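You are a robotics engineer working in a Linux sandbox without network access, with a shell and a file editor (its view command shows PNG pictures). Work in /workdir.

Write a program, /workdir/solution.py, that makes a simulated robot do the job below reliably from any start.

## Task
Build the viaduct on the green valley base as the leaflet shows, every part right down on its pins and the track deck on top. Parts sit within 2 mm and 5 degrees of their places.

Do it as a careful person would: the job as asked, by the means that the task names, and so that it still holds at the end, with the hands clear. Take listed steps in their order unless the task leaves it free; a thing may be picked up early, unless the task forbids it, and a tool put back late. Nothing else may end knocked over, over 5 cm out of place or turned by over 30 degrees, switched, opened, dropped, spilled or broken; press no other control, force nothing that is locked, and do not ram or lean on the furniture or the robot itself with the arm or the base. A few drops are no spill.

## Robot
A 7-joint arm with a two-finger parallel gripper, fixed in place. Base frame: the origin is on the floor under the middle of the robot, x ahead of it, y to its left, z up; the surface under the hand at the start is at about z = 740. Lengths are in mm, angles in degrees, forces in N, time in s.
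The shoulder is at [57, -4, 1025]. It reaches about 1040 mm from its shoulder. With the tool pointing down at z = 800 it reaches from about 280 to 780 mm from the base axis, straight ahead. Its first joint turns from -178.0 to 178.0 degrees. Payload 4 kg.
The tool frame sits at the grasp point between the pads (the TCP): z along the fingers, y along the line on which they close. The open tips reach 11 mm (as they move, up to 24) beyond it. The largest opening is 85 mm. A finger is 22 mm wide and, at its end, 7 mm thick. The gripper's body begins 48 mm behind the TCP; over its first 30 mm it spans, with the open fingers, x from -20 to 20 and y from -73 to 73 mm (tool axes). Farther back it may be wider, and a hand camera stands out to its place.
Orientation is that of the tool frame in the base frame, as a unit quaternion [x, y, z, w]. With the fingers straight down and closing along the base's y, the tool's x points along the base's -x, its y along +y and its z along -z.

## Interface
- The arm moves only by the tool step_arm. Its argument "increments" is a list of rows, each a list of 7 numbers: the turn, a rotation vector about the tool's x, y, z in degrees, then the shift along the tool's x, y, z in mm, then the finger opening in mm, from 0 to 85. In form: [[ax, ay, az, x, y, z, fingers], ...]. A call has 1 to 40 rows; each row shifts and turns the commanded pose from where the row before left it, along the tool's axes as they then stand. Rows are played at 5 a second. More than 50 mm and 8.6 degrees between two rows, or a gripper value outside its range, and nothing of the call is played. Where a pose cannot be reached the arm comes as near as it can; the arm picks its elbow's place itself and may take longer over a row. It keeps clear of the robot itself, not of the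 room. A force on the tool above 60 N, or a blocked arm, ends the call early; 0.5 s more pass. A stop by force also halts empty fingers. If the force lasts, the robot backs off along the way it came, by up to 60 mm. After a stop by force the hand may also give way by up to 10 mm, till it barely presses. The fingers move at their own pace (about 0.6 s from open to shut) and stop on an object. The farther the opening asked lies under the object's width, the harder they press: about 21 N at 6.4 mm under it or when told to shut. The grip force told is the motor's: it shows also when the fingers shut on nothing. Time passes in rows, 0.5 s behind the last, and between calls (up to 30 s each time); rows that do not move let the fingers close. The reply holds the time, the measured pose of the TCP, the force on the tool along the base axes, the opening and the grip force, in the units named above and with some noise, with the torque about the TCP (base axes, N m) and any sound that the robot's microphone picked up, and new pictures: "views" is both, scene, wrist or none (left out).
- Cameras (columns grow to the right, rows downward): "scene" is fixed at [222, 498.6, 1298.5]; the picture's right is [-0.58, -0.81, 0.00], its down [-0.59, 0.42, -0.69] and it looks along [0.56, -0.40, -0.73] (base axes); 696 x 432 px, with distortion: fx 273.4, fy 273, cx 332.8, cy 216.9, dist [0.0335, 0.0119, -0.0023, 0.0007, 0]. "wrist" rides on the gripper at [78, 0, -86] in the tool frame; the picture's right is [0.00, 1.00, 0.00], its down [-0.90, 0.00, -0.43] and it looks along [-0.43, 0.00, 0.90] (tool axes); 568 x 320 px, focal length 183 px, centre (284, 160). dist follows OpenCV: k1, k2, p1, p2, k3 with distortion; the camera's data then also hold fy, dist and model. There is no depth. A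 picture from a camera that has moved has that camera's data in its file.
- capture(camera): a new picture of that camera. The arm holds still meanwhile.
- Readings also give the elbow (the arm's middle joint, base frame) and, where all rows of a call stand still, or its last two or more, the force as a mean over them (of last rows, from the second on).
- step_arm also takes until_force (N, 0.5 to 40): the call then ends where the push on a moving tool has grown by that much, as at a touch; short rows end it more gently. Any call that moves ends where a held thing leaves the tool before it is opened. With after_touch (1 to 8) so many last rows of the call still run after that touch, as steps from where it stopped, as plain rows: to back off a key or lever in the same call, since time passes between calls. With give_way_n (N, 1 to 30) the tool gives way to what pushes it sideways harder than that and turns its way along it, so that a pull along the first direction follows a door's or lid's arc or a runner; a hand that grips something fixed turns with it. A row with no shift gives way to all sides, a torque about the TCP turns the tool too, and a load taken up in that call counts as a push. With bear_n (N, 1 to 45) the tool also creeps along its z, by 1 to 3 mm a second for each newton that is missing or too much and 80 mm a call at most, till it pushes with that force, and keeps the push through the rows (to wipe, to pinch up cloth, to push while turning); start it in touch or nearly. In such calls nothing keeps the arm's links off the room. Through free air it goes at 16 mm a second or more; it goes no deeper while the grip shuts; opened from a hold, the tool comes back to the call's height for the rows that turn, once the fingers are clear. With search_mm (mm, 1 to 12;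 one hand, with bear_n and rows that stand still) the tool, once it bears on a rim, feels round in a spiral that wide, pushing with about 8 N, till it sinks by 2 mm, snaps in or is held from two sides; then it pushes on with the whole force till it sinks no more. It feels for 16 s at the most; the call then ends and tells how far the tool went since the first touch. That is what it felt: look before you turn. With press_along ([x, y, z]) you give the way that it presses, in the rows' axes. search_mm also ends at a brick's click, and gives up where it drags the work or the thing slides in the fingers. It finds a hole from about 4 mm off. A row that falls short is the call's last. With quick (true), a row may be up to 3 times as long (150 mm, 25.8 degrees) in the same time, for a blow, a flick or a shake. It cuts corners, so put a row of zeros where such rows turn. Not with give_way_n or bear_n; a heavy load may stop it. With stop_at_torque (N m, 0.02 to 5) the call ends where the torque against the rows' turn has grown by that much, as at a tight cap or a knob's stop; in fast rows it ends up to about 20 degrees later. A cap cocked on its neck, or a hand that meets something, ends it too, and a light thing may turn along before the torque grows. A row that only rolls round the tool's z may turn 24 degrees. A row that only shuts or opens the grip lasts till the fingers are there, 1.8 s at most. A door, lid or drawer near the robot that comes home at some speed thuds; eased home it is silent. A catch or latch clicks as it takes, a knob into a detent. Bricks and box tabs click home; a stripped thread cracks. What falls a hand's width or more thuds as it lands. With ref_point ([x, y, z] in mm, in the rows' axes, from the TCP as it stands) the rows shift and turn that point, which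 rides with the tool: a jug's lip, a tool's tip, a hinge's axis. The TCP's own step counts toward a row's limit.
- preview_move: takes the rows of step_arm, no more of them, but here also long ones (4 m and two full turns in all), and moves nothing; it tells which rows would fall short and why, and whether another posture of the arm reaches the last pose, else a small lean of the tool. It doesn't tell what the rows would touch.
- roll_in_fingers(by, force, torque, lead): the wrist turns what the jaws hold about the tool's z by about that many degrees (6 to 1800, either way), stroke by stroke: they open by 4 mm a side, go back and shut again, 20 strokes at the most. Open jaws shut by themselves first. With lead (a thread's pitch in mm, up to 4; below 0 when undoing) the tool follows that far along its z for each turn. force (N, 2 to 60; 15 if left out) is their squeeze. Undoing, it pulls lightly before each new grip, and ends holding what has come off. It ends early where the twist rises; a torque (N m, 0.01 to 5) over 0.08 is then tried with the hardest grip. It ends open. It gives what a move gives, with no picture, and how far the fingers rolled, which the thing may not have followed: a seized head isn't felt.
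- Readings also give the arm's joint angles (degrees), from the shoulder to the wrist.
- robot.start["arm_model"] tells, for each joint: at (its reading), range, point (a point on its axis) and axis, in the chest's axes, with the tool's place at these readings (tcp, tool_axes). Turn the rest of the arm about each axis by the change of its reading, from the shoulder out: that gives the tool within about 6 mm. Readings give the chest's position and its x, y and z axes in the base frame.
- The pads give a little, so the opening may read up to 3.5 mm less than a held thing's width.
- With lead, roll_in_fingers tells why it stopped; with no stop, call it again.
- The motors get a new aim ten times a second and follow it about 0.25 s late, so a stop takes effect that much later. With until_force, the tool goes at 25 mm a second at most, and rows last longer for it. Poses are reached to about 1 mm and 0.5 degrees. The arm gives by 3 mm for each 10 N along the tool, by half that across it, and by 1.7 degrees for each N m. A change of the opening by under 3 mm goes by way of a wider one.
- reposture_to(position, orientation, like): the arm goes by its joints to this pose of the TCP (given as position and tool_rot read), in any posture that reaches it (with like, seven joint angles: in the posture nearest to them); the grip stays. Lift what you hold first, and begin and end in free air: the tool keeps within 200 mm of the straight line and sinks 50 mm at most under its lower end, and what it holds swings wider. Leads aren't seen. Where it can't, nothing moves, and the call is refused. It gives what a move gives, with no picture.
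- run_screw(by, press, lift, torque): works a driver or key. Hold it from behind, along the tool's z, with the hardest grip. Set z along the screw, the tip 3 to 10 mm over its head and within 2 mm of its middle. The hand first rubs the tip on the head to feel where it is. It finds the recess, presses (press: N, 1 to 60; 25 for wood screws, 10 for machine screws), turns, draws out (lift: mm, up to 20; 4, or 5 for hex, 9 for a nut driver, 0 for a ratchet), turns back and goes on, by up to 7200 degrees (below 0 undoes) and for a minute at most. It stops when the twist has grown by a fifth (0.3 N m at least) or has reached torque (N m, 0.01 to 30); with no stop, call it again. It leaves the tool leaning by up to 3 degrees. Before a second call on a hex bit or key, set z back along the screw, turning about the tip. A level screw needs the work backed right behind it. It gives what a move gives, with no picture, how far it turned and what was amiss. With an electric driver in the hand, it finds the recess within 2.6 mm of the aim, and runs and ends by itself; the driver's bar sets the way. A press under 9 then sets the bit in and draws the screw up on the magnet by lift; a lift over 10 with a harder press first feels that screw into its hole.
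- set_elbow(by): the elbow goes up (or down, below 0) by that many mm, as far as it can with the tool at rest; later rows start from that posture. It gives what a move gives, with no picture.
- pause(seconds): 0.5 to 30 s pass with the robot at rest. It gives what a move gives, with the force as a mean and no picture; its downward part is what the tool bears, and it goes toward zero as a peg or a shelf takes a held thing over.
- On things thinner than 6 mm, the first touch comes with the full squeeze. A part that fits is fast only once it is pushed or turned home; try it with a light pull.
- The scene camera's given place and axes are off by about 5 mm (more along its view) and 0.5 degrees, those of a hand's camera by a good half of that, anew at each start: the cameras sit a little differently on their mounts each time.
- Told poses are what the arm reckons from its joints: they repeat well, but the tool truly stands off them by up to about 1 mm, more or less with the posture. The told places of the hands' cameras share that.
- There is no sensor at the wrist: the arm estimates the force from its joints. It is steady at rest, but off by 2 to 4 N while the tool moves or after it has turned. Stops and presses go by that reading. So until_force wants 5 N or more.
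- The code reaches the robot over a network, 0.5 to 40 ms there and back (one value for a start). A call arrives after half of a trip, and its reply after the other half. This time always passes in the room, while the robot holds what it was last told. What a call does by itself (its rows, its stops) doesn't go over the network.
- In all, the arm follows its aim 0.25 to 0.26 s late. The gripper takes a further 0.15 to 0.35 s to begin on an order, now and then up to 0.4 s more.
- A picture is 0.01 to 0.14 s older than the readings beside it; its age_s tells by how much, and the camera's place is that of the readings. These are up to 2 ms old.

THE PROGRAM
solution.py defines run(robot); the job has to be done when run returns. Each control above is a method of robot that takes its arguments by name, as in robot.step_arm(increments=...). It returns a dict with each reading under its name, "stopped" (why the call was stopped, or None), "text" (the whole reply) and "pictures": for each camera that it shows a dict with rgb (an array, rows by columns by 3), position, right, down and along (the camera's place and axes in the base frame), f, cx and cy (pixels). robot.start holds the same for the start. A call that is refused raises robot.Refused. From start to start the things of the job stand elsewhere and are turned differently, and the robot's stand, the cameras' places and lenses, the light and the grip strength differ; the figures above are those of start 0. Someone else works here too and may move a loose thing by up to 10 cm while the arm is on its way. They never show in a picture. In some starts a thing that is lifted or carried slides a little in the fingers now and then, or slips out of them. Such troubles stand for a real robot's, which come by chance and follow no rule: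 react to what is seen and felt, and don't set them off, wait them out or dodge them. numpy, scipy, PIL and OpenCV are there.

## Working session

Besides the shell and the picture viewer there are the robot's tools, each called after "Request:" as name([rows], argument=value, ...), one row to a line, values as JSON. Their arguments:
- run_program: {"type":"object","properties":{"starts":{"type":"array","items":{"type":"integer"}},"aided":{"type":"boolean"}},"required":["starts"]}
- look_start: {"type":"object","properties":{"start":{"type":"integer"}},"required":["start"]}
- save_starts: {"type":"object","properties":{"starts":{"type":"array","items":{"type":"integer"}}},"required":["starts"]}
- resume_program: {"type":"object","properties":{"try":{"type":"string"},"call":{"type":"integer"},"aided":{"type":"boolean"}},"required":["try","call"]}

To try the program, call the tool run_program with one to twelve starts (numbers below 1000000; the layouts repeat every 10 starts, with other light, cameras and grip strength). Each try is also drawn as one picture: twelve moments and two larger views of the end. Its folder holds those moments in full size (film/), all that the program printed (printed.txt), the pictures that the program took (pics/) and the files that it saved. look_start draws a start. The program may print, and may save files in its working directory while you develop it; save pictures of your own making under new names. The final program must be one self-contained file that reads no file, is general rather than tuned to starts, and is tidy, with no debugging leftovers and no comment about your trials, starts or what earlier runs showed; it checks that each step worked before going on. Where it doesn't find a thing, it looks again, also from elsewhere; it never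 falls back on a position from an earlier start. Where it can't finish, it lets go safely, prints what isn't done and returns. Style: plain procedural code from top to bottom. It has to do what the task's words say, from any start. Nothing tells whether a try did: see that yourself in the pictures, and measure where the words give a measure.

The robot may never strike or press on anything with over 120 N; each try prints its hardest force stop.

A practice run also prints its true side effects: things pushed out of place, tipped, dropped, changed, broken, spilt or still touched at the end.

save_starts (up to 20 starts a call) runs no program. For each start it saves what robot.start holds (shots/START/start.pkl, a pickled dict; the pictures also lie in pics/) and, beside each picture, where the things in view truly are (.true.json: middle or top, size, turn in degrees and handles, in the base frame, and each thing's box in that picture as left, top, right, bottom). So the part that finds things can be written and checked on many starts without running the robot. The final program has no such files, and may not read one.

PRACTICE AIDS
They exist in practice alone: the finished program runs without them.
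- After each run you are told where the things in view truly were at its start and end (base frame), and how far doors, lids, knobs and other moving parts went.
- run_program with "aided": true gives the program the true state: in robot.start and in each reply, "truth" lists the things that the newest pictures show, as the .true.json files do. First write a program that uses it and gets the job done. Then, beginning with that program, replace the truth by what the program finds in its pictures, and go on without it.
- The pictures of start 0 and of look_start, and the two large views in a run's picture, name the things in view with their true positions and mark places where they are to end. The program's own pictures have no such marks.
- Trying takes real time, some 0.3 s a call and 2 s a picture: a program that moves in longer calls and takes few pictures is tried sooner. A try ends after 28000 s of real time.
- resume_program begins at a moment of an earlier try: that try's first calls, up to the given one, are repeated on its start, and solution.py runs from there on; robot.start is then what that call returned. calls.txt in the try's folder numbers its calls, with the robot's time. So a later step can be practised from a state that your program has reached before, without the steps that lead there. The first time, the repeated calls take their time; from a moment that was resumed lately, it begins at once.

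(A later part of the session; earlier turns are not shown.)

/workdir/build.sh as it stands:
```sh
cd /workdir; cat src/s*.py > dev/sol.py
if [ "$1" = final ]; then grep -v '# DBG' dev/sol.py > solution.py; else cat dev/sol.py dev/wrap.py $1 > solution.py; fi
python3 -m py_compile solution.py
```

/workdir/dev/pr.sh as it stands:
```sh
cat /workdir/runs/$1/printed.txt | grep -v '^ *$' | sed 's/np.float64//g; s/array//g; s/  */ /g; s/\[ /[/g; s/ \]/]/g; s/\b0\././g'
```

Request:
resume_program(try="025_start78", call=512)

```text
start 78: the program ran to its end; ended at 1368 s after 167 calls; force stops 0; side effects: none; picture: runs/026_start78/film.png
truly, at the start (base frame, mm): stone abutment middle [450.0, -42.0, 771.0], turned 55.0 degrees; stone abutment middle [477.0, 204.0, 771.0], turned -41.0 degrees; pier footing middle [613.0, 119.0, 751.0], turned -8.0 degrees; short stone pier middle [622.0, 44.0, 763.0], turned -174.0 degrees; pier cap middle [693.0, -75.0, 748.0], turned -99.0 degrees; pier footing middle [818.0, 336.0, 751.0], turned -42.0 degrees; tall stone pier middle [591.0, -60.0, 775.0], turned -164.0 degrees; pier cap middle [723.0, -208.0, 748.0], turned -154.0 degrees; pier footing middle [477.0, 66.0, 751.0], turned -139.0 degrees; medium stone pier middle [687.0, 64.0, 769.0], turned -132.0 degrees; pier cap middle [381.0, 48.0, 748.0], turned -68.0 degrees; girder span middle [609.0, 266.0, 748.0], turned 160.0 degrees; girder span middle [548.0, 358.0, 748.0], turned 22.0 degrees; girder span middle [646.0, -196.0, 748.0], turned -110.0 degrees; girder span middle [438.0, -170.0, 748.0], turned -154.0 degrees; track deck middle [542.0, 43.0, 748.0], turned -90.0 degrees
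truly, at the end (base frame, mm): stone abutment middle [770.0, -147.0, 831.0], turned -90.0 degrees; stone abutment middle [770.0, 233.0, 831.0], turned 90.0 degrees; pier footing middle [770.0, 133.0, 787.0], turned 90.0 degrees; short stone pier middle [770.0, 133.0, 813.0], turned -90.0 degrees; pier cap middle [770.0, 43.0, 836.0], turned -90.0 degrees; pier footing middle [770.0, 43.0, 763.0], turned -90.0 degrees; tall stone pier middle [770.0, 43.0, 801.0], turned -90.0 degrees; pier cap middle [770.0, -47.0, 836.0], turned 90.0 degrees; pier footing middle [770.0, -47.0, 775.0], turned -90.0 degrees; medium stone pier middle [770.0, -47.0, 807.0], turned -90.0 degrees; pier cap middle [770.0, 133.0, 836.0], turned -90.0 degrees; girder span middle [770.0, 178.0, 848.0], turned -90.0 degrees; girder span middle [770.0, 88.0, 848.0], turned 90.0 degrees; girder span middle [770.0, -92.0, 848.0], turned 90.0 degrees; girder span middle [770.0, -2.0, 848.0], turned 90.0 degrees; track deck middle [770.0, 44.0, 857.0], turned 90.0 degrees
```

```bash
cd /workdir; bash build.sh; bash dev/pr.sh 026_start78 | grep -vE "seated.*True|^\[[0-9]*\] (hand|route)" | cut -c1-150
```

```text
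[0] STEP ('girder', 135) park ('girder', ([662., -64.]), ([., ., -1.]), (3.3))
[3] look [.21 .33 .07] .91
[7] grip 22.9 23.2
[15] parked 1.28
[32] closer 5 [] [('girder', ([409.14, 263.31, 784.2]), ([1., ., .]), (.76))]
[43] CHECK 4
[44] STEP ('girder', 135) park ('girder', ([409., 263.]), ([1., ., .]), (3.8))
[50] look [. -.12 .] .75
[54] grip 22.9 23.2
[62] parked 2.12
[76] closer 5 [] [('girder', ([408.56, 261.75, 747.8]), ([., ., 1.]), (.84))]
[85] CHECK 4
[86] STEP ('girder', 135) fit ('girder', ([409., 262.]), ([., ., 1.]), (.6))
[91] look [-.06 -.29 -.12] .77
[95] grip 22.9 23.2
[100] slide .0 .76 .72
[101] lowered [. .] -.17 [.54 -.64 -.17 -.19 .4 -.14] [1.3, 1.3, 3.6]
[106] STEP ('deck', 0) fit ('deck', ([542., 43.]), ([., ., 1.]), (.8))
[109] look [-.08 -.07 -.] .77
[113] grip 28.9 29.2
[119] slide .0 .9 .82
[122] lowered [. .] .03 [.37 .17 .03 .09 -.49 .07] [-1.1, -.8, 5.7]
[126] seated? deck [-. .06 . . . .01] False .83 .0
[151] CHECK 4
real 361 cpu 52 pics 43
```

Request:
run_program(starts=[90,91,92,93,94,95,96,97,98,99])

```text
start 90: the program ran to its end; ended at 905 s after 441 calls; force stops 0; side effects: none; picture: runs/027_start90/film.png
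truly, at the start (base frame, mm): stone abutment middle [608.0, -347.0, 771.0], turned 78.0 degrees; stone abutment middle [449.0, 127.0, 771.0], turned 11.0 degrees; pier footing middle [418.0, -9.0, 751.0], turned -155.0 degrees; short stone pier middle [540.0, -313.0, 763.0], turned -162.0 degrees; pier cap middle [437.0, 64.0, 748.0], turned -19.0 degrees; pier footing middle [491.0, 247.0, 751.0], turned 87.0 degrees; tall stone pier middle [664.0, -215.0, 775.0], turned 65.0 degrees; pier cap middle [642.0, -42.0, 748.0], turned -87.0 degrees; pier footing middle [691.0, 41.0, 751.0], turned 82.0 degrees; medium stone pier middle [688.0, -117.0, 769.0], turned -159.0 degrees; pier cap middle [591.0, -92.0, 748.0], turned 100.0 degrees; girder span middle [713.0, 231.0, 748.0], turned 14.0 degrees; girder span middle [588.0, 90.0, 748.0], turned -96.0 degrees; girder span middle [438.0, -189.0, 748.0], turned 24.0 degrees; girder span middle [421.0, -110.0, 748.0], turned -158.0 degrees; track deck middle [535.0, -56.0, 748.0], turned -91.0 degrees
truly, at the end (base frame, mm): stone abutment middle [770.0, -247.0, 831.0], turned -90.0 degrees; stone abutment middle [770.0, 133.0, 831.0], turned 90.0 degrees; pier footing middle [770.0, -57.0, 763.0], turned -90.0 degrees; short stone pier middle [770.0, 33.0, 813.0], turned 90.0 degrees; pier cap middle [770.0, -147.0, 836.0], turned 90.0 degrees; pier footing middle [770.0, 33.0, 787.0], turned 90.0 degrees; tall stone pier middle [770.0, -57.0, 801.0], turned 90.0 degrees; pier cap middle [770.0, -57.0, 836.0], turned -90.0 degrees; pier footing middle [770.0, -147.0, 775.0], turned 90.0 degrees; medium stone pier middle [770.0, -148.0, 807.0], turned -90.0 degrees; pier cap middle [770.0, 33.0, 836.0],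 turned -90.0 degrees; girder span middle [770.0, -102.0, 848.0], turned -90.0 degrees; girder span middle [770.0, -192.0, 848.0], turned -90.0 degrees; girder span middle [770.0, 78.0, 848.0], turned 90.0 degrees; girder span middle [770.0, -12.0, 848.0], turned 90.0 degrees; track deck middle [770.0, -56.0, 857.0], turned -90.0 degrees

start 91: the program ran to its end; ended at 861 s after 410 calls; force stops 0; side effects: none; picture: runs/027_start91/film.png
truly, at the start (base frame, mm): stone abutment middle [606.0, -172.0, 771.0], turned -38.0 degrees; stone abutment middle [616.0, 162.0, 771.0], turned -178.0 degrees; pier footing middle [399.0, 251.0, 751.0], turned -94.0 degrees; short stone pier middle [703.0, -209.0, 763.0], turned 86.0 degrees; pier cap middle [623.0, -101.0, 748.0], turned 10.0 degrees; pier footing middle [458.0, 359.0, 751.0], turned -129.0 degrees; tall stone pier middle [567.0, -234.0, 775.0], turned -102.0 degrees; pier cap middle [541.0, 410.0, 748.0], turned -175.0 degrees; pier footing middle [587.0, 36.0, 751.0], turned -118.0 degrees; medium stone pier middle [540.0, -110.0, 769.0], turned 94.0 degrees; pier cap middle [558.0, 103.0, 748.0], turned -62.0 degrees; girder span middle [364.0, 149.0, 748.0], turned 120.0 degrees; girder span middle [644.0, 276.0, 748.0], turned -128.0 degrees; girder span middle [402.0, -63.0, 748.0], turned 66.0 degrees; girder span middle [378.0, -197.0, 748.0], turned 60.0 degrees; track deck middle [492.0, 43.0, 748.0], turned -90.0 degrees
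truly, at the end (base frame, mm): stone abutment middle [720.0, -147.0, 831.0], turned -90.0 degrees; stone abutment middle [720.0, 233.0, 831.0], turned 90.0 degrees; pier footing middle [720.0, -47.0, 775.0], turned 90.0 degrees; short stone pier middle [720.0, 133.0, 813.0], turned -89.0 degrees; pier cap middle [720.0, 43.0, 836.0], turned -90.0 degrees; pier footing middle [720.0, 133.0, 787.0], turned 90.0 degrees; tall stone pier middle [720.0, 43.0, 801.0], turned -90.0 degrees; pier cap middle [720.0, -47.0, 836.0], turned 90.0 degrees; pier footing middle [720.0, 43.0, 763.0], turned 90.0 degrees; medium stone pier middle [721.0, -48.0, 807.0], turned 90.0 degrees; pier cap middle [720.0, 133.0, 836.0], turned 90.0 degrees; girder span middle [720.0, -2.0, 848.0], turned 90.0 degrees; girder span middle [720.0, -92.0, 848.0], turned 90.0 degrees; girder span middle [720.0, 178.0, 848.0], turned 90.0 degrees; girder span middle [720.0, 88.0, 848.0], turned -90.0 degrees; track deck middle [720.0, 44.0, 857.0], turned -90.0 degrees

start 92: the program ran to its end; ended at 39 s after 12 calls; force stops 0; side effects: none; picture: runs/027_start92/film.png
truly, at the start (base frame, mm): stone abutment middle [569.0, -217.0, 771.0], turned -122.0 degrees; stone abutment middle [475.0, 232.0, 771.0], turned 69.0 degrees; pier footing middle [599.0, 337.0, 751.0], turned -135.0 degrees; short stone pier middle [352.0, -234.0, 763.0], turned -45.0 degrees; pier cap middle [792.0, 285.0, 748.0], turned -23.0 degrees; pier footing middle [408.0, -10.0, 751.0], turned 176.0 degrees; tall stone pier middle [374.0, -111.0, 775.0], turned 71.0 degrees; pier cap middle [540.0, 176.0, 748.0], turned 163.0 degrees; pier footing middle [600.0, 94.0, 751.0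], turned -93.0 degrees; medium stone pier middle [597.0, -114.0, 769.0], turned 110.0 degrees; pier cap middle [446.0, -289.0, 748.0], turned 178.0 degrees; girder span middle [618.0, 208.0, 748.0], turned -56.0 degrees; girder span middle [602.0, -38.0, 748.0], turned 20.0 degrees; girder span middle [349.0, 103.0, 748.0], turned 39.0 degrees; girder span middle [551.0, -308.0, 748.0], turned 33.0 degrees; track deck middle [492.0, -7.0, 748.0], turned -90.0 degrees
truly, at the end (base frame, mm): stone abutment middle [569.0, -217.0, 771.0], turned -122.0 degrees; stone abutment middle [475.0, 232.0, 771.0], turned 69.0 degrees; pier footing middle [599.0, 337.0, 751.0], turned -135.0 degrees; short stone pier middle [352.0, -234.0, 763.0], turned -45.0 degrees; pier cap middle [792.0, 285.0, 748.0], turned -23.0 degrees; pier footing middle [408.0, -10.0, 751.0], turned 176.0 degrees; tall stone pier middle [374.0, -111.0, 775.0], turned 71.0 degrees; pier cap middle [540.0, 176.0, 748.0], turned 163.0 degrees; pier footing middle [600.0, 94.0, 751.0], turned -93.0 degrees; medium stone pier middle [597.0, -114.0, 769.0], turned 110.0 degrees; pier cap middle [446.0, -289.0, 748.0], turned 178.0 degrees; girder span middle [618.0, 208.0, 748.0], turned -56.0 degrees; girder span middle [602.0, -38.0, 748.0], turned 20.0 degrees; girder span middle [349.0, 103.0, 748.0], turned 39.0 degrees; girder span middle [551.0, -308.0, 748.0], turned 33.0 degrees; track deck middle [492.0, -7.0, 748.0], turned -90.0 degrees

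start 93: the program ran to its end; ended at 963 s after 466 calls; force stops 0; side effects: none; picture: runs/027_start93/film.png
truly, at the start (base frame, mm): stone abutment middle [506.0, -377.0, 771.0], turned -166.0 degrees; stone abutment middle [569.0, -174.0, 771.0], turned 79.0 degrees; pier footing middle [603.0, -385.0, 751.0], turned -34.0 degrees; short stone pier middle [243.0, -437.0, 763.0], turned -117.0 degrees; pier cap middle [702.0, -194.0, 748.0], turned -16.0 degrees; pier footing middle [732.0, -293.0, 751.0], turned 39.0 degrees; tall stone pier middle [362.0, -274.0, 775.0], turned -118.0 degrees; pier cap middle [345.0, -667.0, 748.0], turned -140.0 degrees; pier footing middle [654.0, -295.0, 751.0], turned 55.0 degrees; medium stone pier middle [294.0, -635.0, 769.0], turned -117.0 degrees; pier cap middle [222.0, -491.0, 748.0], turned 137.0 degrees; girder span middle [462.0, -178.0, 748.0], turned 65.0 degrees; girder span middle [584.0, -261.0, 748.0], turned 32.0 degrees; girder span middle [420.0, -463.0, 748.0], turned -9.0 degrees; girder span middle [288.0, -293.0, 748.0], turned 112.0 degrees; track deck middle [406.0, -355.0, 748.0], turned -134.0 degrees
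truly, at the end (base frame, mm): stone abutment middle [709.0, -380.0, 831.0], turned 45.0 degrees; stone abutment middle [440.0, -649.0, 831.0], turned -135.0 degrees; pier footing middle [511.0, -578.0, 775.0], turned 45.0 degrees; short stone pier middle [638.0, -451.0, 813.0], turned 47.0 degrees; pier cap middle [638.0, -451.0, 836.0], turned -132.0 degrees; pier footing middle [638.0, -451.0, 787.0], turned 46.0 degrees; tall stone pier middle [575.0, -515.0, 801.0], turned -135.0 degrees; pier cap middle [511.0, -578.0, 836.0], turned -136.0 degrees; pier footing middle [575.0, -515.0, 763.0], turned 45.0 degrees; medium stone pier middle [511.0, -578.0, 807.0], turned -136.0 degrees; pier cap middle [575.0, -514.0, 836.0], turned -136.0 degrees; girder span middle [543.0, -546.0, 848.0], turned -135.0 degrees; girder span middle [606.0, -482.0, 848.0], turned 45.0 degrees; girder span middle [670.0, -419.0, 848.0], turned -135.0 degrees; girder span middle [480.0, -610.0, 848.0], turned -135.0 degrees; track deck middle [575.0, -514.0, 857.0], turned 45.0 degrees

start 94: the program ran to its end; ended at 850 s after 411 calls; force stops 0; side effects: none; picture: runs/027_start94/film.png
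truly, at the start (base frame, mm): stone abutment middle [390.0, -193.0, 771.0], turned 147.0 degrees; stone abutment middle [626.0, 319.0, 771.0], turned -164.0 degrees; pier footing middle [556.0, 245.0, 751.0], turned 125.0 degrees; short stone pier middle [418.0, -73.0, 763.0], turned 109.0 degrees; pier cap middle [437.0, 358.0, 748.0], turned -133.0 degrees; pier footing middle [604.0, -60.0, 751.0], turned 103.0 degrees; tall stone pier middle [324.0, -97.0, 775.0], turned -178.0 degrees; pier cap middle [711.0, 309.0, 748.0], turned 50.0 degrees; pier footing middle [591.0, 78.0, 751.0], turned -174.0 degrees; medium stone pier middle [650.0, 134.0, 769.0], turned -62.0 degrees; pier cap middle [374.0, 35.0, 748.0], turned 95.0 degrees; girder span middle [401.0, 232.0, 748.0], turned 51.0 degrees; girder span middle [647.0, 52.0, 748.0], turned -84.0 degrees; girder span middle [521.0, -214.0, 748.0], turned -16.0 degrees; girder span middle [563.0, -140.0, 748.0], turned -31.0 degrees; track deck middle [477.0, 103.0, 748.0], turned -90.0 degrees
truly, at the end (base frame, mm): stone abutment middle [720.0, -147.0, 831.0], turned -89.0 degrees; stone abutment middle [720.0, 233.0, 831.0], turned 90.0 degrees; pier footing middle [720.0, 43.0, 763.0], turned 90.0 degrees; short stone pier middle [720.0, 133.0, 813.0], turned -90.0 degrees; pier cap middle [720.0, 133.0, 836.0], turned 90.0 degrees; pier footing middle [720.0, -47.0, 775.0], turned 90.0 degrees; tall stone pier middle [720.0, 43.0, 801.0], turned -90.0 degrees; pier cap middle [720.0, -47.0, 836.0], turned 91.0 degrees; pier footing middle [720.0, 133.0, 787.0], turned -90.0 degrees; medium stone pier middle [720.0, -47.0, 807.0], turned 91.0 degrees; pier cap middle [720.0, 43.0, 836.0],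 turned -90.0 degrees; girder span middle [720.0, 178.0, 848.0], turned -90.0 degrees; girder span middle [719.0, -93.0, 848.0], turned 90.0 degrees; girder span middle [720.0, -2.0, 848.0], turned 90.0 degrees; girder span middle [720.0, 88.0, 848.0], turned 90.0 degrees; track deck middle [720.0, 44.0, 857.0], turned 90.0 degrees

start 95: the program ran to its end; ended at 911 s after 435 calls; force stops 0; side effects: none; picture: runs/027_start95/film.png
truly, at the start (base frame, mm): stone abutment middle [448.0, -155.0, 771.0], turned 5.0 degrees; stone abutment middle [629.0, 359.0, 771.0], turned -176.0 degrees; pier footing middle [780.0, 317.0, 751.0], turned 3.0 degrees; short stone pier middle [654.0, -244.0, 763.0], turned 141.0 degrees; pier cap middle [478.0, 43.0, 748.0], turned -75.0 degrees; pier footing middle [649.0, 75.0, 751.0], turned 79.0 degrees; tall stone pier middle [731.0, -205.0, 775.0], turned -37.0 degrees; pier cap middle [673.0, -99.0, 748.0], turned 24.0 degrees; pier footing middle [647.0, 243.0, 751.0], turned -18.0 degrees; medium stone pier middle [616.0, -143.0, 769.0], turned -96.0 degrees; pier cap middle [535.0, -183.0, 748.0], turned 31.0 degrees; girder span middle [675.0, 1.0, 748.0], turned -30.0 degrees; girder span middle [442.0, 292.0, 748.0], turned -175.0 degrees; girder span middle [395.0, 68.0, 748.0], turned -29.0 degrees; girder span middle [456.0, -62.0, 748.0], turned 154.0 degrees; track deck middle [557.0, 113.0, 748.0], turned -92.0 degrees
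truly, at the end (base frame, mm): stone abutment middle [770.0, -148.0, 831.0], turned -90.0 degrees; stone abutment middle [770.0, 233.0, 831.0], turned 90.0 degrees; pier footing middle [770.0, -47.0, 775.0], turned 90.0 degrees; short stone pier middle [770.0, 133.0, 813.0], turned -90.0 degrees; pier cap middle [770.0, 133.0, 836.0], turned -90.0 degrees; pier footing middle [770.0, 43.0, 763.0], turned -90.0 degrees; tall stone pier middle [770.0, 43.0, 801.0], turned 90.0 degrees; pier cap middle [770.0, -47.0, 836.0], turned -90.0 degrees; pier footing middle [770.0, 133.0, 787.0], turned 90.0 degrees; medium stone pier middle [770.0, -47.0, 807.0], turned 90.0 degrees; pier cap middle [770.0, 43.0, 836.0], turned -90.0 degrees; girder span middle [770.0, 88.0, 848.0], turned -90.0 degrees; girder span middle [770.0, -92.0, 848.0], turned -90.0 degrees; girder span middle [770.0, 178.0, 848.0], turned -90.0 degrees; girder span middle [770.0, -3.0, 848.0], turned 90.0 degrees; track deck middle [770.0, 43.0, 857.0], turned 90.0 degrees

start 96: the program ran to its end; ended at 877 s after 409 calls; force stops 0; side effects: none; picture: runs/027_start96/film.png
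truly, at the start (base frame, mm): stone abutment middle [795.0, -266.0, 771.0], turned 22.0 degrees; stone abutment middle [361.0, 102.0, 771.0], turned 108.0 degrees; pier footing middle [513.0, 265.0, 751.0], turned 58.0 degrees; short stone pier middle [318.0, -243.0, 763.0], turned -23.0 degrees; pier cap middle [704.0, -307.0, 748.0], turned -179.0 degrees; pier footing middle [433.0, 48.0, 751.0], turned -129.0 degrees; tall stone pier middle [371.0, -128.0, 775.0], turned -11.0 degrees; pier cap middle [582.0, 201.0, 748.0], turned 166.0 degrees; pier footing middle [594.0, 62.0, 751.0], turned 152.0 degrees; medium stone pier middle [644.0, -170.0, 769.0], turned -174.0 degrees; pier cap middle [449.0, -68.0, 748.0], turned 145.0 degrees; girder span middle [689.0, 196.0, 748.0], turned 47.0 degrees; girder span middle [602.0, -40.0, 748.0], turned 25.0 degrees; girder span middle [572.0, -227.0, 748.0], turned 121.0 degrees; girder span middle [424.0, -305.0, 748.0], turned 118.0 degrees; track deck middle [505.0, -63.0, 748.0], turned -90.0 degrees
truly, at the end (base frame, mm): stone abutment middle [720.0, -247.0, 831.0], turned -90.0 degrees; stone abutment middle [720.0, 133.0, 831.0], turned 90.0 degrees; pier footing middle [720.0, -57.0, 763.0], turned -90.0 degrees; short stone pier middle [720.0, 33.0, 813.0], turned -90.0 degrees; pier cap middle [720.0, -147.0, 836.0], turned -90.0 degrees; pier footing middle [720.0, -147.0, 775.0], turned 90.0 degrees; tall stone pier middle [720.0, -57.0, 801.0], turned -90.0 degrees; pier cap middle [720.0, -57.0, 836.0], turned 90.0 degrees; pier footing middle [720.0, 33.0, 787.0], turned -90.0 degrees; medium stone pier middle [720.0, -148.0, 807.0], turned 90.0 degrees; pier cap middle [720.0, 33.0,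 836.0], turned 89.0 degrees; girder span middle [720.0, -192.0, 848.0], turned 90.0 degrees; girder span middle [720.0, -12.0, 848.0], turned -90.0 degrees; girder span middle [720.0, 78.0, 848.0], turned -90.0 degrees; girder span middle [720.0, -102.0, 848.0], turned 90.0 degrees; track deck middle [720.0, -57.0, 857.0], turned 90.0 degrees

start 97: the program ran to its end; ended at 1077 s after 499 calls; force stops 0; side effects: none; picture: runs/027_start97/film.png
truly, at the start (base frame, mm): stone abutment middle [463.0, 14.0, 771.0], turned 24.0 degrees; stone abutment middle [791.0, 287.0, 771.0], turned 57.0 degrees; pier footing middle [441.0, 160.0, 751.0], turned -89.0 degrees; short stone pier middle [538.0, -290.0, 763.0], turned 148.0 degrees; pier cap middle [507.0, -117.0, 748.0], turned -8.0 degrees; pier footing middle [429.0, 226.0, 751.0], turned 101.0 degrees; tall stone pier middle [422.0, -115.0, 775.0], turned -84.0 degrees; pier cap middle [663.0, -4.0, 748.0], turned 4.0 degrees; pier footing middle [631.0, 286.0, 751.0], turned 118.0 degrees; medium stone pier middle [638.0, -202.0, 769.0], turned -69.0 degrees; pier cap middle [769.0, -254.0, 748.0], turned -39.0 degrees; girder span middle [662.0, 99.0, 748.0], turned -102.0 degrees; girder span middle [719.0, 228.0, 748.0], turned 5.0 degrees; girder span middle [412.0, -211.0, 748.0], turned 17.0 degrees; girder span middle [676.0, -82.0, 748.0], turned 156.0 degrees; track deck middle [563.0, -27.0, 748.0], turned -88.0 degrees
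truly, at the end (base frame, mm): stone abutment middle [770.0, -197.0, 831.0], turned -90.0 degrees; stone abutment middle [770.0, 183.0, 831.0], turned 91.0 degrees; pier footing middle [770.0, 83.0, 787.0], turned -90.0 degrees; short stone pier middle [770.0, 83.0, 813.0], turned -90.0 degrees; pier cap middle [771.0, 83.0, 836.0], turned -90.0 degrees; pier footing middle [770.0, -7.0, 763.0], turned -90.0 degrees; tall stone pier middle [770.0, -7.0, 801.0], turned 90.0 degrees; pier cap middle [770.0, -7.0, 836.0], turned -90.0 degrees; pier footing middle [770.0, -97.0, 775.0], turned 90.0 degrees; medium stone pier middle [770.0, -97.0, 807.0], turned 90.0 degrees; pier cap middle [770.0, -97.0, 836.0], turned -90.0 degrees; girder span middle [770.0, 128.0, 848.0], turned -90.0 degrees; girder span middle [770.0, -142.0, 848.0], turned -90.0 degrees; girder span middle [770.0, -52.0, 848.0], turned 90.0 degrees; girder span middle [770.0, 38.0, 848.0], turned -90.0 degrees; track deck middle [770.0, -6.0, 857.0], turned -90.0 degrees

start 98: the program ran to its end; ended at 1427 s after 698 calls; force stops 0; side effects: none; picture: runs/027_start98/film.png
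truly, at the start (base frame, mm): stone abutment middle [450.0, -42.0, 771.0], turned 55.0 degrees; stone abutment middle [477.0, 204.0, 771.0], turned -41.0 degrees; pier footing middle [613.0, 119.0, 751.0], turned -8.0 degrees; short stone pier middle [622.0, 44.0, 763.0], turned -174.0 degrees; pier cap middle [693.0, -75.0, 748.0], turned -99.0 degrees; pier footing middle [818.0, 336.0, 751.0], turned -42.0 degrees; tall stone pier middle [591.0, -60.0, 775.0], turned -164.0 degrees; pier cap middle [723.0, -208.0, 748.0], turned -154.0 degrees; pier footing middle [477.0, 66.0, 751.0], turned -139.0 degrees; medium stone pier middle [687.0, 64.0, 769.0], turned -132.0 degrees; pier cap middle [381.0, 48.0, 748.0], turned -68.0 degrees; girder span middle [609.0, 266.0, 748.0], turned 160.0 degrees; girder span middle [548.0, 358.0, 748.0], turned 22.0 degrees; girder span middle [646.0, -196.0, 748.0], turned -110.0 degrees; girder span middle [438.0, -170.0, 748.0], turned -154.0 degrees; track deck middle [542.0, 43.0, 748.0], turned -90.0 degrees
truly, at the end (base frame, mm): stone abutment middle [770.0, -147.0, 831.0], turned -89.0 degrees; stone abutment middle [770.0, 233.0, 831.0], turned 90.0 degrees; pier footing middle [770.0, 43.0, 763.0], turned 89.0 degrees; short stone pier middle [770.0, 133.0, 813.0], turned 90.0 degrees; pier cap middle [770.0, 43.0, 836.0], turned -90.0 degrees; pier footing middle [770.0, -47.0, 775.0], turned -90.0 degrees; tall stone pier middle [770.0, 43.0, 801.0], turned -92.0 degrees; pier cap middle [770.0, -47.0, 836.0], turned 90.0 degrees; pier footing middle [770.0, 133.0, 787.0], turned -90.0 degrees; medium stone pier middle [770.0, -47.0, 807.0], turned 90.0 degrees; pier cap middle [770.0, 133.0, 836.0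], turned -90.0 degrees; girder span middle [770.0, 178.0, 848.0], turned 90.0 degrees; girder span middle [770.0, -92.0, 848.0], turned -90.0 degrees; girder span middle [770.0, 88.0, 848.0], turned 90.0 degrees; girder span middle [770.0, -2.0, 848.0], turned -90.0 degrees; track deck middle [770.0, 43.0, 857.0], turned 90.0 degrees

start 99: the program ran to its end; ended at 1028 s after 490 calls; force stops 0; side effects: none; picture: runs/027_start99/film.png
truly, at the start (base frame, mm): stone abutment middle [447.0, -140.0, 771.0], turned 167.0 degrees; stone abutment middle [579.0, 53.0, 771.0], turned -170.0 degrees; pier footing middle [777.0, 176.0, 751.0], turned 46.0 degrees; short stone pier middle [568.0, -402.0, 763.0], turned -124.0 degrees; pier cap middle [602.0, -120.0, 748.0], turned 38.0 degrees; pier footing middle [645.0, -8.0, 751.0], turned -174.0 degrees; tall stone pier middle [579.0, -239.0, 775.0], turned -103.0 degrees; pier cap middle [361.0, -119.0, 748.0], turned -153.0 degrees; pier footing middle [671.0, 177.0, 751.0], turned 10.0 degrees; medium stone pier middle [618.0, -300.0, 769.0], turned 12.0 degrees; pier cap middle [651.0, -243.0, 748.0], turned -163.0 degrees; girder span middle [427.0, 160.0, 748.0], turned 151.0 degrees; girder span middle [378.0, 30.0, 748.0], turned -81.0 degrees; girder span middle [444.0, -307.0, 748.0], turned 168.0 degrees; girder span middle [392.0, -201.0, 748.0], turned 176.0 degrees; track deck middle [510.0, -70.0, 748.0], turned -90.0 degrees
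truly, at the end (base frame, mm): stone abutment middle [720.0, -297.0, 831.0], turned -90.0 degrees; stone abutment middle [720.0, 83.0, 831.0], turned 90.0 degrees; pier footing middle [720.0, -17.0, 787.0], turned 90.0 degrees; short stone pier middle [720.0, -17.0, 813.0], turned -90.0 degrees; pier cap middle [720.0, -107.0, 836.0], turned -90.0 degrees; pier footing middle [720.0, -197.0, 775.0], turned -90.0 degrees; tall stone pier middle [720.0, -107.0, 801.0], turned 90.0 degrees; pier cap middle [720.0, -17.0, 836.0], turned -90.0 degrees; pier footing middle [720.0, -107.0, 763.0], turned -90.0 degrees; medium stone pier middle [720.0, -197.0, 807.0], turned -90.0 degrees; pier cap middle [720.0, -197.0, 836.0], turned 90.0 degrees; girder span middle [720.0, -152.0, 848.0], turned -90.0 degrees; girder span middle [720.0, -242.0, 848.0], turned 90.0 degrees; girder span middle [720.0, -62.0, 848.0], turned 90.0 degrees; girder span middle [720.0, 28.0, 848.0], turned -90.0 degrees; track deck middle [721.0, -107.0, 857.0], turned 90.0 degrees
```

```bash
cd /workdir; ls; bash dev/pr.sh 027_start92 | head -40; ls runs/027_start92 2>/dev/null || find . -maxdepth 2 -name '027_start92*'
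```

```text
__pycache__
build.sh
dev
pics
runs
shots
solution.py
src
start0
tmp
[12] route 0 None
[12] route 0 None
[12] route 0 None
[12] route 0 None
[12] route 0 None
[12] route 0 None
[12] route 0 None
[12] route 0 None
The valley base was not found.
Not done: the abutment at -190 mm from the middle of the base.
Not done: the abutment at 190 mm from the middle of the base.
Not done: the footing at -90 mm from the middle of the base.
Not done: the footing at 0 mm from the middle of the base.
Not done: the footing at 90 mm from the middle of the base.
Not done: the short pier at -90 mm from the middle of the base.
Not done: the tall pier at 0 mm from the middle of the base.
Not done: the medium pier at 90 mm from the middle of the base.
Not done: the cap at -90 mm from the middle of the base.
Not done: the cap at 0 mm from the middle of the base.
Not done: the cap at 90 mm from the middle of the base.
Not done: the girder at -135 mm from the middle of the base.
Not done: the girder at -45 mm from the middle of the base.
Not done: the girder at 45 mm from the middle of the base.
Not done: the girder at 135 mm from the middle of the base.
Not done: the deck at 0 mm from the middle of the base.
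real 41 cpu 10 pics 7
calls.txt
film
film.png
jobs.pkl
log.pkl
pics
printed.txt
solution.py
```

```bash
cd /workdir; wc -l src/*.py; cat src/s4*.py src/s6*.py
```

```text
   275 src/s1_shapes.py
    90 src/s2_arm.py
   254 src/s3_move.py
   229 src/s4_camera.py
   180 src/s5_fit.py
   130 src/s6_survey.py
   302 src/s7_find.py
   314 src/s8_plan.py
   536 src/s9_run.py
  2310 total
# ---------------------------------------------------------------- pictures

def project(view, points):
    """Pixel places of points; those behind the camera land far outside the picture."""
    local = (points - view["camera"][:3, 3]) @ view["camera"][:3, :3]
    return local[..., :2] / np.maximum(local[..., 2:], 1e-3) * view["focal"] + view["centre"]


def rays(view, pixels):
    flat = (pixels - view["centre"]) / view["focal"]
    return flat @ view["camera"][:3, :2].T + view["camera"][:3, 2]


def on_level(view, pixels, z):
    """Where the pixels' rays meet a level plane."""
    eye, way = view["camera"][:3, 3], rays(view, pixels)
    return eye + way * (z - eye[2]) / np.minimum(way[..., 2:], -1e-3)


def look_up(image, pixels, outside=0):
    """The image's values at the nearest pixels."""
    u, v = np.moveaxis(np.rint(np.clip(pixels, -9, 9999)).astype(int), -1, 0)
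    within = (u >= 0) & (v >= 0) & (u < image.shape[1]) & (v < image.shape[0])
    return np.where(within, image[v * within, u * within], outside)


def from_above(view, image, points, outside=0.0):
    """The image as it falls on a two-dimensional grid of points."""
    pixels = np.clip(project(view, points), -9, 9999).astype(np.float32)
    return cv2.remap(image.astype(np.float32), pixels, None, cv2.INTER_LINEAR, borderValue=outside)


def outline_mask(view, bodies, frame, margin=0):
    """The pixels that the bodies cover, widened by a margin."""
    mask = np.zeros(view["rgb"].shape[:2], np.uint8)
    for body in bodies:
        corners = moved(frame, body["corners"])
        depth = (corners - view["camera"][:3, 3]) @ view["camera"][:3, 2] - 8
        cuts = [corners[i] + (corners[j] - corners[i]) * depth[i] / (depth[i] - depth[j])
                for i in np.flatnonzero(depth > 0) for j in np.flatnonzero(depth <= 0)]
        if (depth > 0).any():
            pixels = project(view, np.array([*corners[depth > 0], *cuts]))
            cv2.fillConvexPoly(mask, cv2.convexHull(np.rint(pixels).astype(np.int32)), 1)
    return cv2.dilate(mask, np.ones((2 * margin + 1,) * 2, np.uint8)) > 0


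def ramp(values, zero, one):
    return np.clip((values - zero) / (one - zero), 0, 1)


def tones(rgb):
    """Lightness, redness and yellowness, all logarithmic: light and colour cast only shift them."""
    red, green, blue = np.moveaxis(np.log(cv2.GaussianBlur(rgb, (0, 0), 0.8) + 2), -1, 0)
    return np.stack([(red + green + blue) / 3, red - green, green - blue], -1)


def wood_tone(view, tone, table):
    """The tone of the table top, which is the large yellowish area within the arm's reach."""
    pixels = lattice(range(0, tone.shape[1], 4), range(0, tone.shape[0], 4))
    places = on_level(view, pixels, table)
    u, v = pixels.astype(int).T
    samples = tone[v, u]
    likely = (view["clear"][v, u] & (length(places[:, :2]) < 900) & (samples[:, 0] > 3.9)
              & (samples[:, 1] > -0.06) & (samples[:, 1] < 0.3))
    samples = samples[likely] if likely.sum() > 50 else samples
    yellow = np.percentile(samples[:, 2], 88)
    return np.median(samples[np.abs(samples[:, 2] - yellow + 0.03) < 0.08], 0)


def sort_colours(job, view, wood=None):
    """Gives each pixel its likeness, from 0 to 1, to each of the kit's colours."""
    tone = tones(view["rgb"])
    wood = wood_tone(view, tone, job["table"]) if wood is None else wood.copy()
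    woody = view["clear"] & (length(tone[..., 1:] - wood[1:]) < 0.05)
    if woody.sum() > 2000:
        wood[0] = np.percentile(tone[woody, 0], 60)
    light, red, yellow = np.moveaxis(tone - wood, -1, 0)
    green = ramp(red, -0.10, -0.17) * ramp(yellow, 0.0, 0.12)
    neutral = ramp(red, 0.25, 0.15) * ramp(red, -0.28, -0.18) * (1 - green)
    dull = ramp(yellow + 1.2 * red + 0.27 * np.clip(light, -1.25, 0), -0.12, -0.19)
    pale = ramp(yellow + 0.08 * np.clip(light, -1, 0), -0.09, -0.15)
    colours = {"green": green,
               "blue": ramp(red, -0.22, -0.35) * ramp(yellow, -0.12, -0.22),
               "red": ramp(red, 0.2, 0.36),
               "grey": neutral * pale * ramp(light, -1.5, -1.1),
               "stone": neutral * dull * ramp(light, 0.12, -0.02)}
    colours["part"] = np.max([colours["red"], neutral * dull, pale * ramp(red, -0.3, -0.2),
                              ramp(red - yellow, 0.12, 0.2)], axis=0)
    colours["thing"] = np.max([*colours.values(), dull, ramp(light, -1.0, -1.3)], axis=0)
    colours["not table"] = np.maximum(colours["thing"], ramp(light, -0.4, -0.6))
    colours["shade"] = neutral * ramp(light, -0.3, -0.45) * ramp(light, -1.5, -1.1)
    view["colours"] = {name: cv2.morphologyEx(image, cv2.MORPH_CLOSE, np.ones((5, 5)))
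                       for name, image in colours.items()}
    view["wood"] = wood


def aim_view(job, view):
    """Applies the hand camera's calibration to a view and masks the hand in it."""
    view["camera"] = view["tool"] @ job["mount"]
    fingers, rest = hand_bodies(view["opening"])
    margin = 2 if job["calibrated"] else 14
    view["clear"] = ~(outline_mask(view, fingers, view["tool"], margin)
                      | outline_mask(view, rest[:5], view["tool"], 2 * margin))


def told_pose(picture):
    axes = np.stack([picture[name] for name in ("right", "down", "along")], 1)
    return pose(picture["position"], Rotation.from_matrix(axes).as_rotvec(degrees=True))


def make_view(job, reply, camera):
    picture = reply["pictures"][camera]
    rgb = np.asarray(picture["rgb"], np.float32)
    view = {"tool": job["tool"], "camera": told_pose(picture), "opening": job["opening"],
            "rgb": rgb, "focal": np.array([picture["f"], picture.get("fy", picture["f"])]),
            "centre": np.array([picture["cx"], picture["cy"]])}
    if "dist" in picture:
        lens = np.diag([*view["focal"], 1.0])
        lens[:2, 2] = view["centre"]
        view["rgb"] = cv2.undistort(rgb, lens, np.asarray(picture["dist"], float))
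    view["clear"] = view["rgb"].max(-1) > 0
    if camera == "wrist":
        aim_view(job, view)
    sort_colours(job, view, job["wood"] if camera == "wrist" else None)
    return view


def snap(job, camera="wrist"):
    """Lets the arm come to rest and takes a picture."""
    reply = job["robot"].step_arm(increments=[[0, 0, 0, 0, 0, 0, job["grip"]]], views=camera)
    return make_view(job, take_in(job, reply), camera)


def vantage(job, target, camera_side, tilt, distance):
    """The tool pose that shows a point at that distance, clear of the fingers."""
    tool = tool_pose((0, 0, 0), camera_side, tilt)
    seen = moved(tool @ job["mount"], distance * unit(np.array([0, -0.15, 1])))
    return pose(target - seen) @ tool


def look_at(job, target, camera_side, tilt, distance):
    """Takes a picture of a point from as near the wished vantage as the arm can get."""
    things = obstacles(job, job["held"])
    changes = lattice(around(100, 20), around(40, 10), (0, 30, 60))
    tried = 0
    for turn, nod, back in changes[np.argsort(length(changes / (30, 15, 40)), kind="stable")]:
        tool = vantage(job, target, camera_side + turn, tilt + nod, distance + back)
        found = best_posture(job, tool)
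        if found and found[1] < 2.5 and room_at(job, things, tool) > 15:
            if travel(job, tool):
                return [snap(job)]
            tried += 1
            if tried == 3:
                break
    return []


# ---------------------------------------------------------------- calibration

def table_grid(job, xs, ys):
    """A grid of points on the table, laid out along the base."""
    grid = moved(job["front"], lattice(xs, ys, [0])).reshape(len(xs), len(ys), 3)
    grid[..., 2] = job["table"]
    return grid


def grain_matches(job, views):
    """Pixels that show the same spot of wood grain in two views, with their weights."""
    grid = table_grid(job, np.arange(-400, 401), np.arange(-520, 81))
    maps = []
    for view in views:
        flat = from_above(view, np.log(view["rgb"] @ np.float32([0.2, 0.4, 0.4]) + 4), grid)
        eye = view["camera"][:3, 3]
        usable = from_above(view, view["clear"] & (view["colours"]["thing"] < 0.7), grid) > 0.9
        usable &= length(grid - eye) ** 2 / (eye[2] - job["table"]) < 620
        maps.append((cv2.GaussianBlur(flat, (0, 0), 1.2) - cv2.GaussianBlur(flat, (0, 0), 5),
                     cv2.erode(usable.astype(np.uint8), np.ones((55, 55)), borderValue=0)))
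    matches = []
    for i, j in itertools.combinations(range(len(views)), 2):
        found = []
        for a, b in np.argwhere((maps[i][1] & maps[j][1])[30:-30:20, 30:-30:20]) * 20 + 30:
            fit = cv2.matchTemplate(maps[j][0][a - 30:a + 31, b - 30:b + 31],
                                    maps[i][0][a - 18:a + 19, b - 18:b + 19], cv2.TM_CCOEFF_NORMED)
            k, m = np.unravel_index(fit.argmax(), fit.shape)
            if fit[k, m] < 0.7 or min(k, m) == 0 or max(k, m) == 24:
                continue
            c = fit[k - 1:k + 2, m - 1:m + 2].astype(float)
            mixed = (c[2, 2] + c[0, 0] - c[0, 2] - c[2, 0]) / 4
            sharpness = -np.array([[c[2, 1] + c[0, 1] - 2 * c[1, 1], mixed],
                                   [mixed, c[1, 2] + c[1, 0] - 2 * c[1, 1]]])
            if np.linalg.eigvalsh(sharpness)[0] > 0.003:
                slope = np.array([c[2, 1] - c[0, 1], c[1, 2] - c[1, 0]]) / 2
                shift = np.linalg.solve(sharpness, slope) + (k - 12, m - 12)
                axes = job["front"][:3, :2]
                found.append((project(views[i], grid[a, b]),
                              project(views[j], grid[a, b] + axes @ shift),
                              axes @ np.linalg.cholesky(sharpness / 0.15)))
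        if found:
            matches.append((i, j, *(np.array(column) for column in zip(*found))))
    return matches


def calibrate(job, views):
    """Finds how the camera sits on its mount, and the table's height, so that all views agree."""
    values, table, mount = np.zeros(7), job["table"], job["mount"]

    def mismatch(values, matches):
        error = pose(values[:3], values[3:6])
        aimed = [dict(view, camera=view["tool"] @ mount @ error) for view in views]
        z = table + values[6]
        gaps = [np.einsum("ni,nij->nj", on_level(aimed[i], a, z) - on_level(aimed[j], b, z), w)
                for i, j, a, b, w in matches]
        return np.concatenate([gap.ravel() for gap in gaps] + [values / (9, 9, 9, 1, 1, 1, 9)])

    for tolerance in (1.0, 0.3, 0.25):
        matches = grain_matches(job, views)
        as_told = tolerance < 1 and abs(values[6]) < 8
        limits = np.array([30, 30, 30, 5, 5, 5, 0.2 if as_told else 40])
        values = np.clip(values, -0.9 * limits, 0.9 * limits)
        result = least_squares(mismatch, values, args=(matches,), bounds=(-limits, limits),
                               loss="cauchy", f_scale=tolerance)
        values = result.x
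        job.update(mount=mount @ pose(values[:3], values[3:6]), table=table + values[6])
        job["calibrated"] = len(result.fun) > 200 and np.median(np.abs(result.fun)) < 0.5
        for view in views:
            aim_view(job, view)
    return job["calibrated"]


# ---------------------------------------------------------------- the base and the room

LEAFLET_LEAN = 22.0
# Where to look, in the base's axes, with the turn and the tilt of the hand.
SURVEY_STOPS = ((130, -360, -50, 5), (220, -150, -40, 20), (230, 60, -20, 20), (90, -70, 0, 20),
                (0, 70, 0, 22), (-130, -70, 0, 20), (-240, 70, 10, 22), (-370, -60, 20, 20),
                (-350, -300, 70, 10), (-100, -400, 20, -5))


def base_likeness(views, z, guesses):
    """For each guess (x, y, yaw), how well grass and river lie where the base would have them."""
    top = lattice(around(200, 25), (-32, 0, 32), [0])
    rim = np.concatenate([lattice(around(200, 50), (-64, 64), [0]),
                          lattice((-232, 232), (-32, 0, 32), [0])])
    spots = np.concatenate([top, rim])
    turn = np.exp(1j * np.radians(guesses[:, 2:]))
    flat = turn * (spots[:, 0] + 1j * spots[:, 1]) + guesses[:, :1] + 1j * guesses[:, 1:2]
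    heights = np.broadcast_to(z + np.interp(spots[:, 0], VALLEY_X, VALLEY_Z), flat.shape)
    points = np.stack([flat.real, flat.imag, heights], -1)
    on_top = np.arange(len(spots)) < len(top)
    river = on_top & (np.abs(spots[:, 0]) < RIVER_HALF_WIDTH)
    total = np.zeros(len(guesses))
    for view in views:
        pixels = project(view, points)
        green, blue = (look_up(view["colours"][name] * view["clear"], pixels)
                       for name in ("green", "blue"))
        total += np.where(on_top, np.where(river, 2 * blue - green, green), -green - blue).sum(1)
    return total / len(top)


def spot_base(job, views):
    """Roughly places the base, by its colours. Its y axis points away from the robot."""
    guesses = lattice(np.arange(450, 900, 20), around(80, 2), around(40, 8))
    bearing = np.radians(guesses[:, 1])
    guesses = np.stack([guesses[:, 0] * np.cos(bearing), guesses[:, 0] * np.sin(bearing),
                        guesses[:, 1] + guesses[:, 2] - 90], 1)
    for span in (24, 6, 0):
        scores = base_likeness(views, job["table"], guesses)
        best = guesses[scores >= scores.max() - 1e-6]
        best = best[len(best) // 2]
        guesses = best + span * lattice(*[around(1, 0.2)] * 3) * (1, 1, 0.3)
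    if scores.max() < 0.45:
        return False
    job["front"] = flat_pose(best[0], best[1], job["table"], best[2])
    job["middle"] = moved(job["front"], (0, -240, 0))[:2]
    return True


def leaning_wall(slope, offset, left, right):
    front = np.array([slope, -1, np.tan(np.radians(LEAFLET_LEAN)), offset])
    return [front / length(front[:3]), [-1, 0, 0, left], [1, 0, 0, -right]]


def leaflet_walls(xs, ys, hidden):
    """A leaning wall for each long straight line behind which the table is hidden."""
    deep = ndimage.binary_opening(ndimage.binary_closing(hidden, np.ones((3, 5))), np.ones((1, 25)))
    foot = np.where(deep.any(1), ys[deep.argmax(1)], np.inf)
    lines = lattice(around(0.25, 0.01), np.arange(-100, 300, 2)) @ [xs, np.ones_like(xs)]
    walls = []
    for _ in range(3):
        line = lines[(np.abs(lines - foot) < 5).sum(1).argmax()]
        runs = ndimage.label(foot < line + 40)[0]
        votes = np.bincount(runs[np.abs(line - foot) < 5], minlength=1)
        if votes.max() > 40:
            run = runs == votes.argmax()
            on_line = run & (np.abs(line - foot) < 5)
            walls.append(leaning_wall(*np.polyfit(xs[on_line], foot[on_line] - 2, 1),
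                                      xs[run].min() - 10, xs[run].max() + 10))
            foot[run] = np.inf
    return walls


def find_walls(job, views):
    """Takes the table's ends for walls, and what hides it behind the base for leaning leaflets."""
    xs, ys = np.arange(-640, 641, 2.0), np.arange(-440, 301, 2.0)
    grid = table_grid(job, xs, ys)
    bare, seen = np.zeros((2, *grid.shape[:2]))
    for view in views:
        weight = from_above(view, view["clear"], grid) / length(grid - view["camera"][:3, 3]) ** 4
        bare += weight * (1 - from_above(view, view["colours"]["thing"], grid))
        seen += weight
    behind = ys > VALLEY_HALF_WIDTH + 10
    walls = leaflet_walls(xs, ys[behind], (bare < 0.25 * seen)[:, behind]) if job["base"] else []
    walls = walls or [leaning_wall(0, VALLEY_HALF_WIDTH, -2000, 2000)]
    job["dbg2"] = bare / (seen + 1e-30)  # DBG
    known = (seen[:, ~behind] > 0).sum(1)
    is_table = (bare > 0.5 * seen)[:, ~behind].sum(1) > np.maximum(0.35 * known, 10)
    for side in (-1, 1):
        end = (side * xs)[is_table].max(initial=0.0)
        if ((side * xs > end) & (known > 60)).sum() > 20:
            walls.append([[-side, 0, 0, end + 1]])
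    job["walls"] = [{"planes": np.array(planes) @ inverse(job["front"])} for planes in walls]


def seek_base(job):
    """Looks for the base in the first pictures and then, if need be, from above on all sides."""
    views = [make_view(job, job["reply"], camera) for camera in job["reply"]["pictures"]]
    for bearing in (0, -25, 25, None):
        if spot_base(job, views):
            find_walls(job, views)
            return True
        if bearing is not None:
            place = moved(flat_pose(0, 0, job["table"], bearing), (550, 0, 260))
            if travel(job, tool_pose(place, bearing, 25)):
                views += [snap(job), snap(job, "scene")]
    return False


def survey(job):
    """Pictures of the work area from all round, each time from other places."""
    away = heading(job["front"][:3, 1])
    first = np.sign(job["reply"]["joint angles"][6])
    aside = moved(flat_pose(0, 0, 0, 140 * job["surveys"]), (45 * bool(job["surveys"]), 0, 0))
    job["surveys"] += 1
    views = []
    for turn in (135, 45, -45, -135):
        place = aside + (*job["middle"], job["table"] + 170)
        if travel(job, tool_pose(place, away + first * turn, 0)):
            views.append(snap(job))
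    if views and not job["base"]:
        job["wood"] = np.median([view["wood"] for view in views], axis=0)
        for view in views:
            sort_colours(job, view, job["wood"])
        spot_base(job, views)
        find_walls(job, views)
    for x, y, turn, tilt in SURVEY_STOPS:
        views += look_at(job, aside + moved(job["front"], (x, y, 0)), away + turn, tilt, 270)
    return views
```

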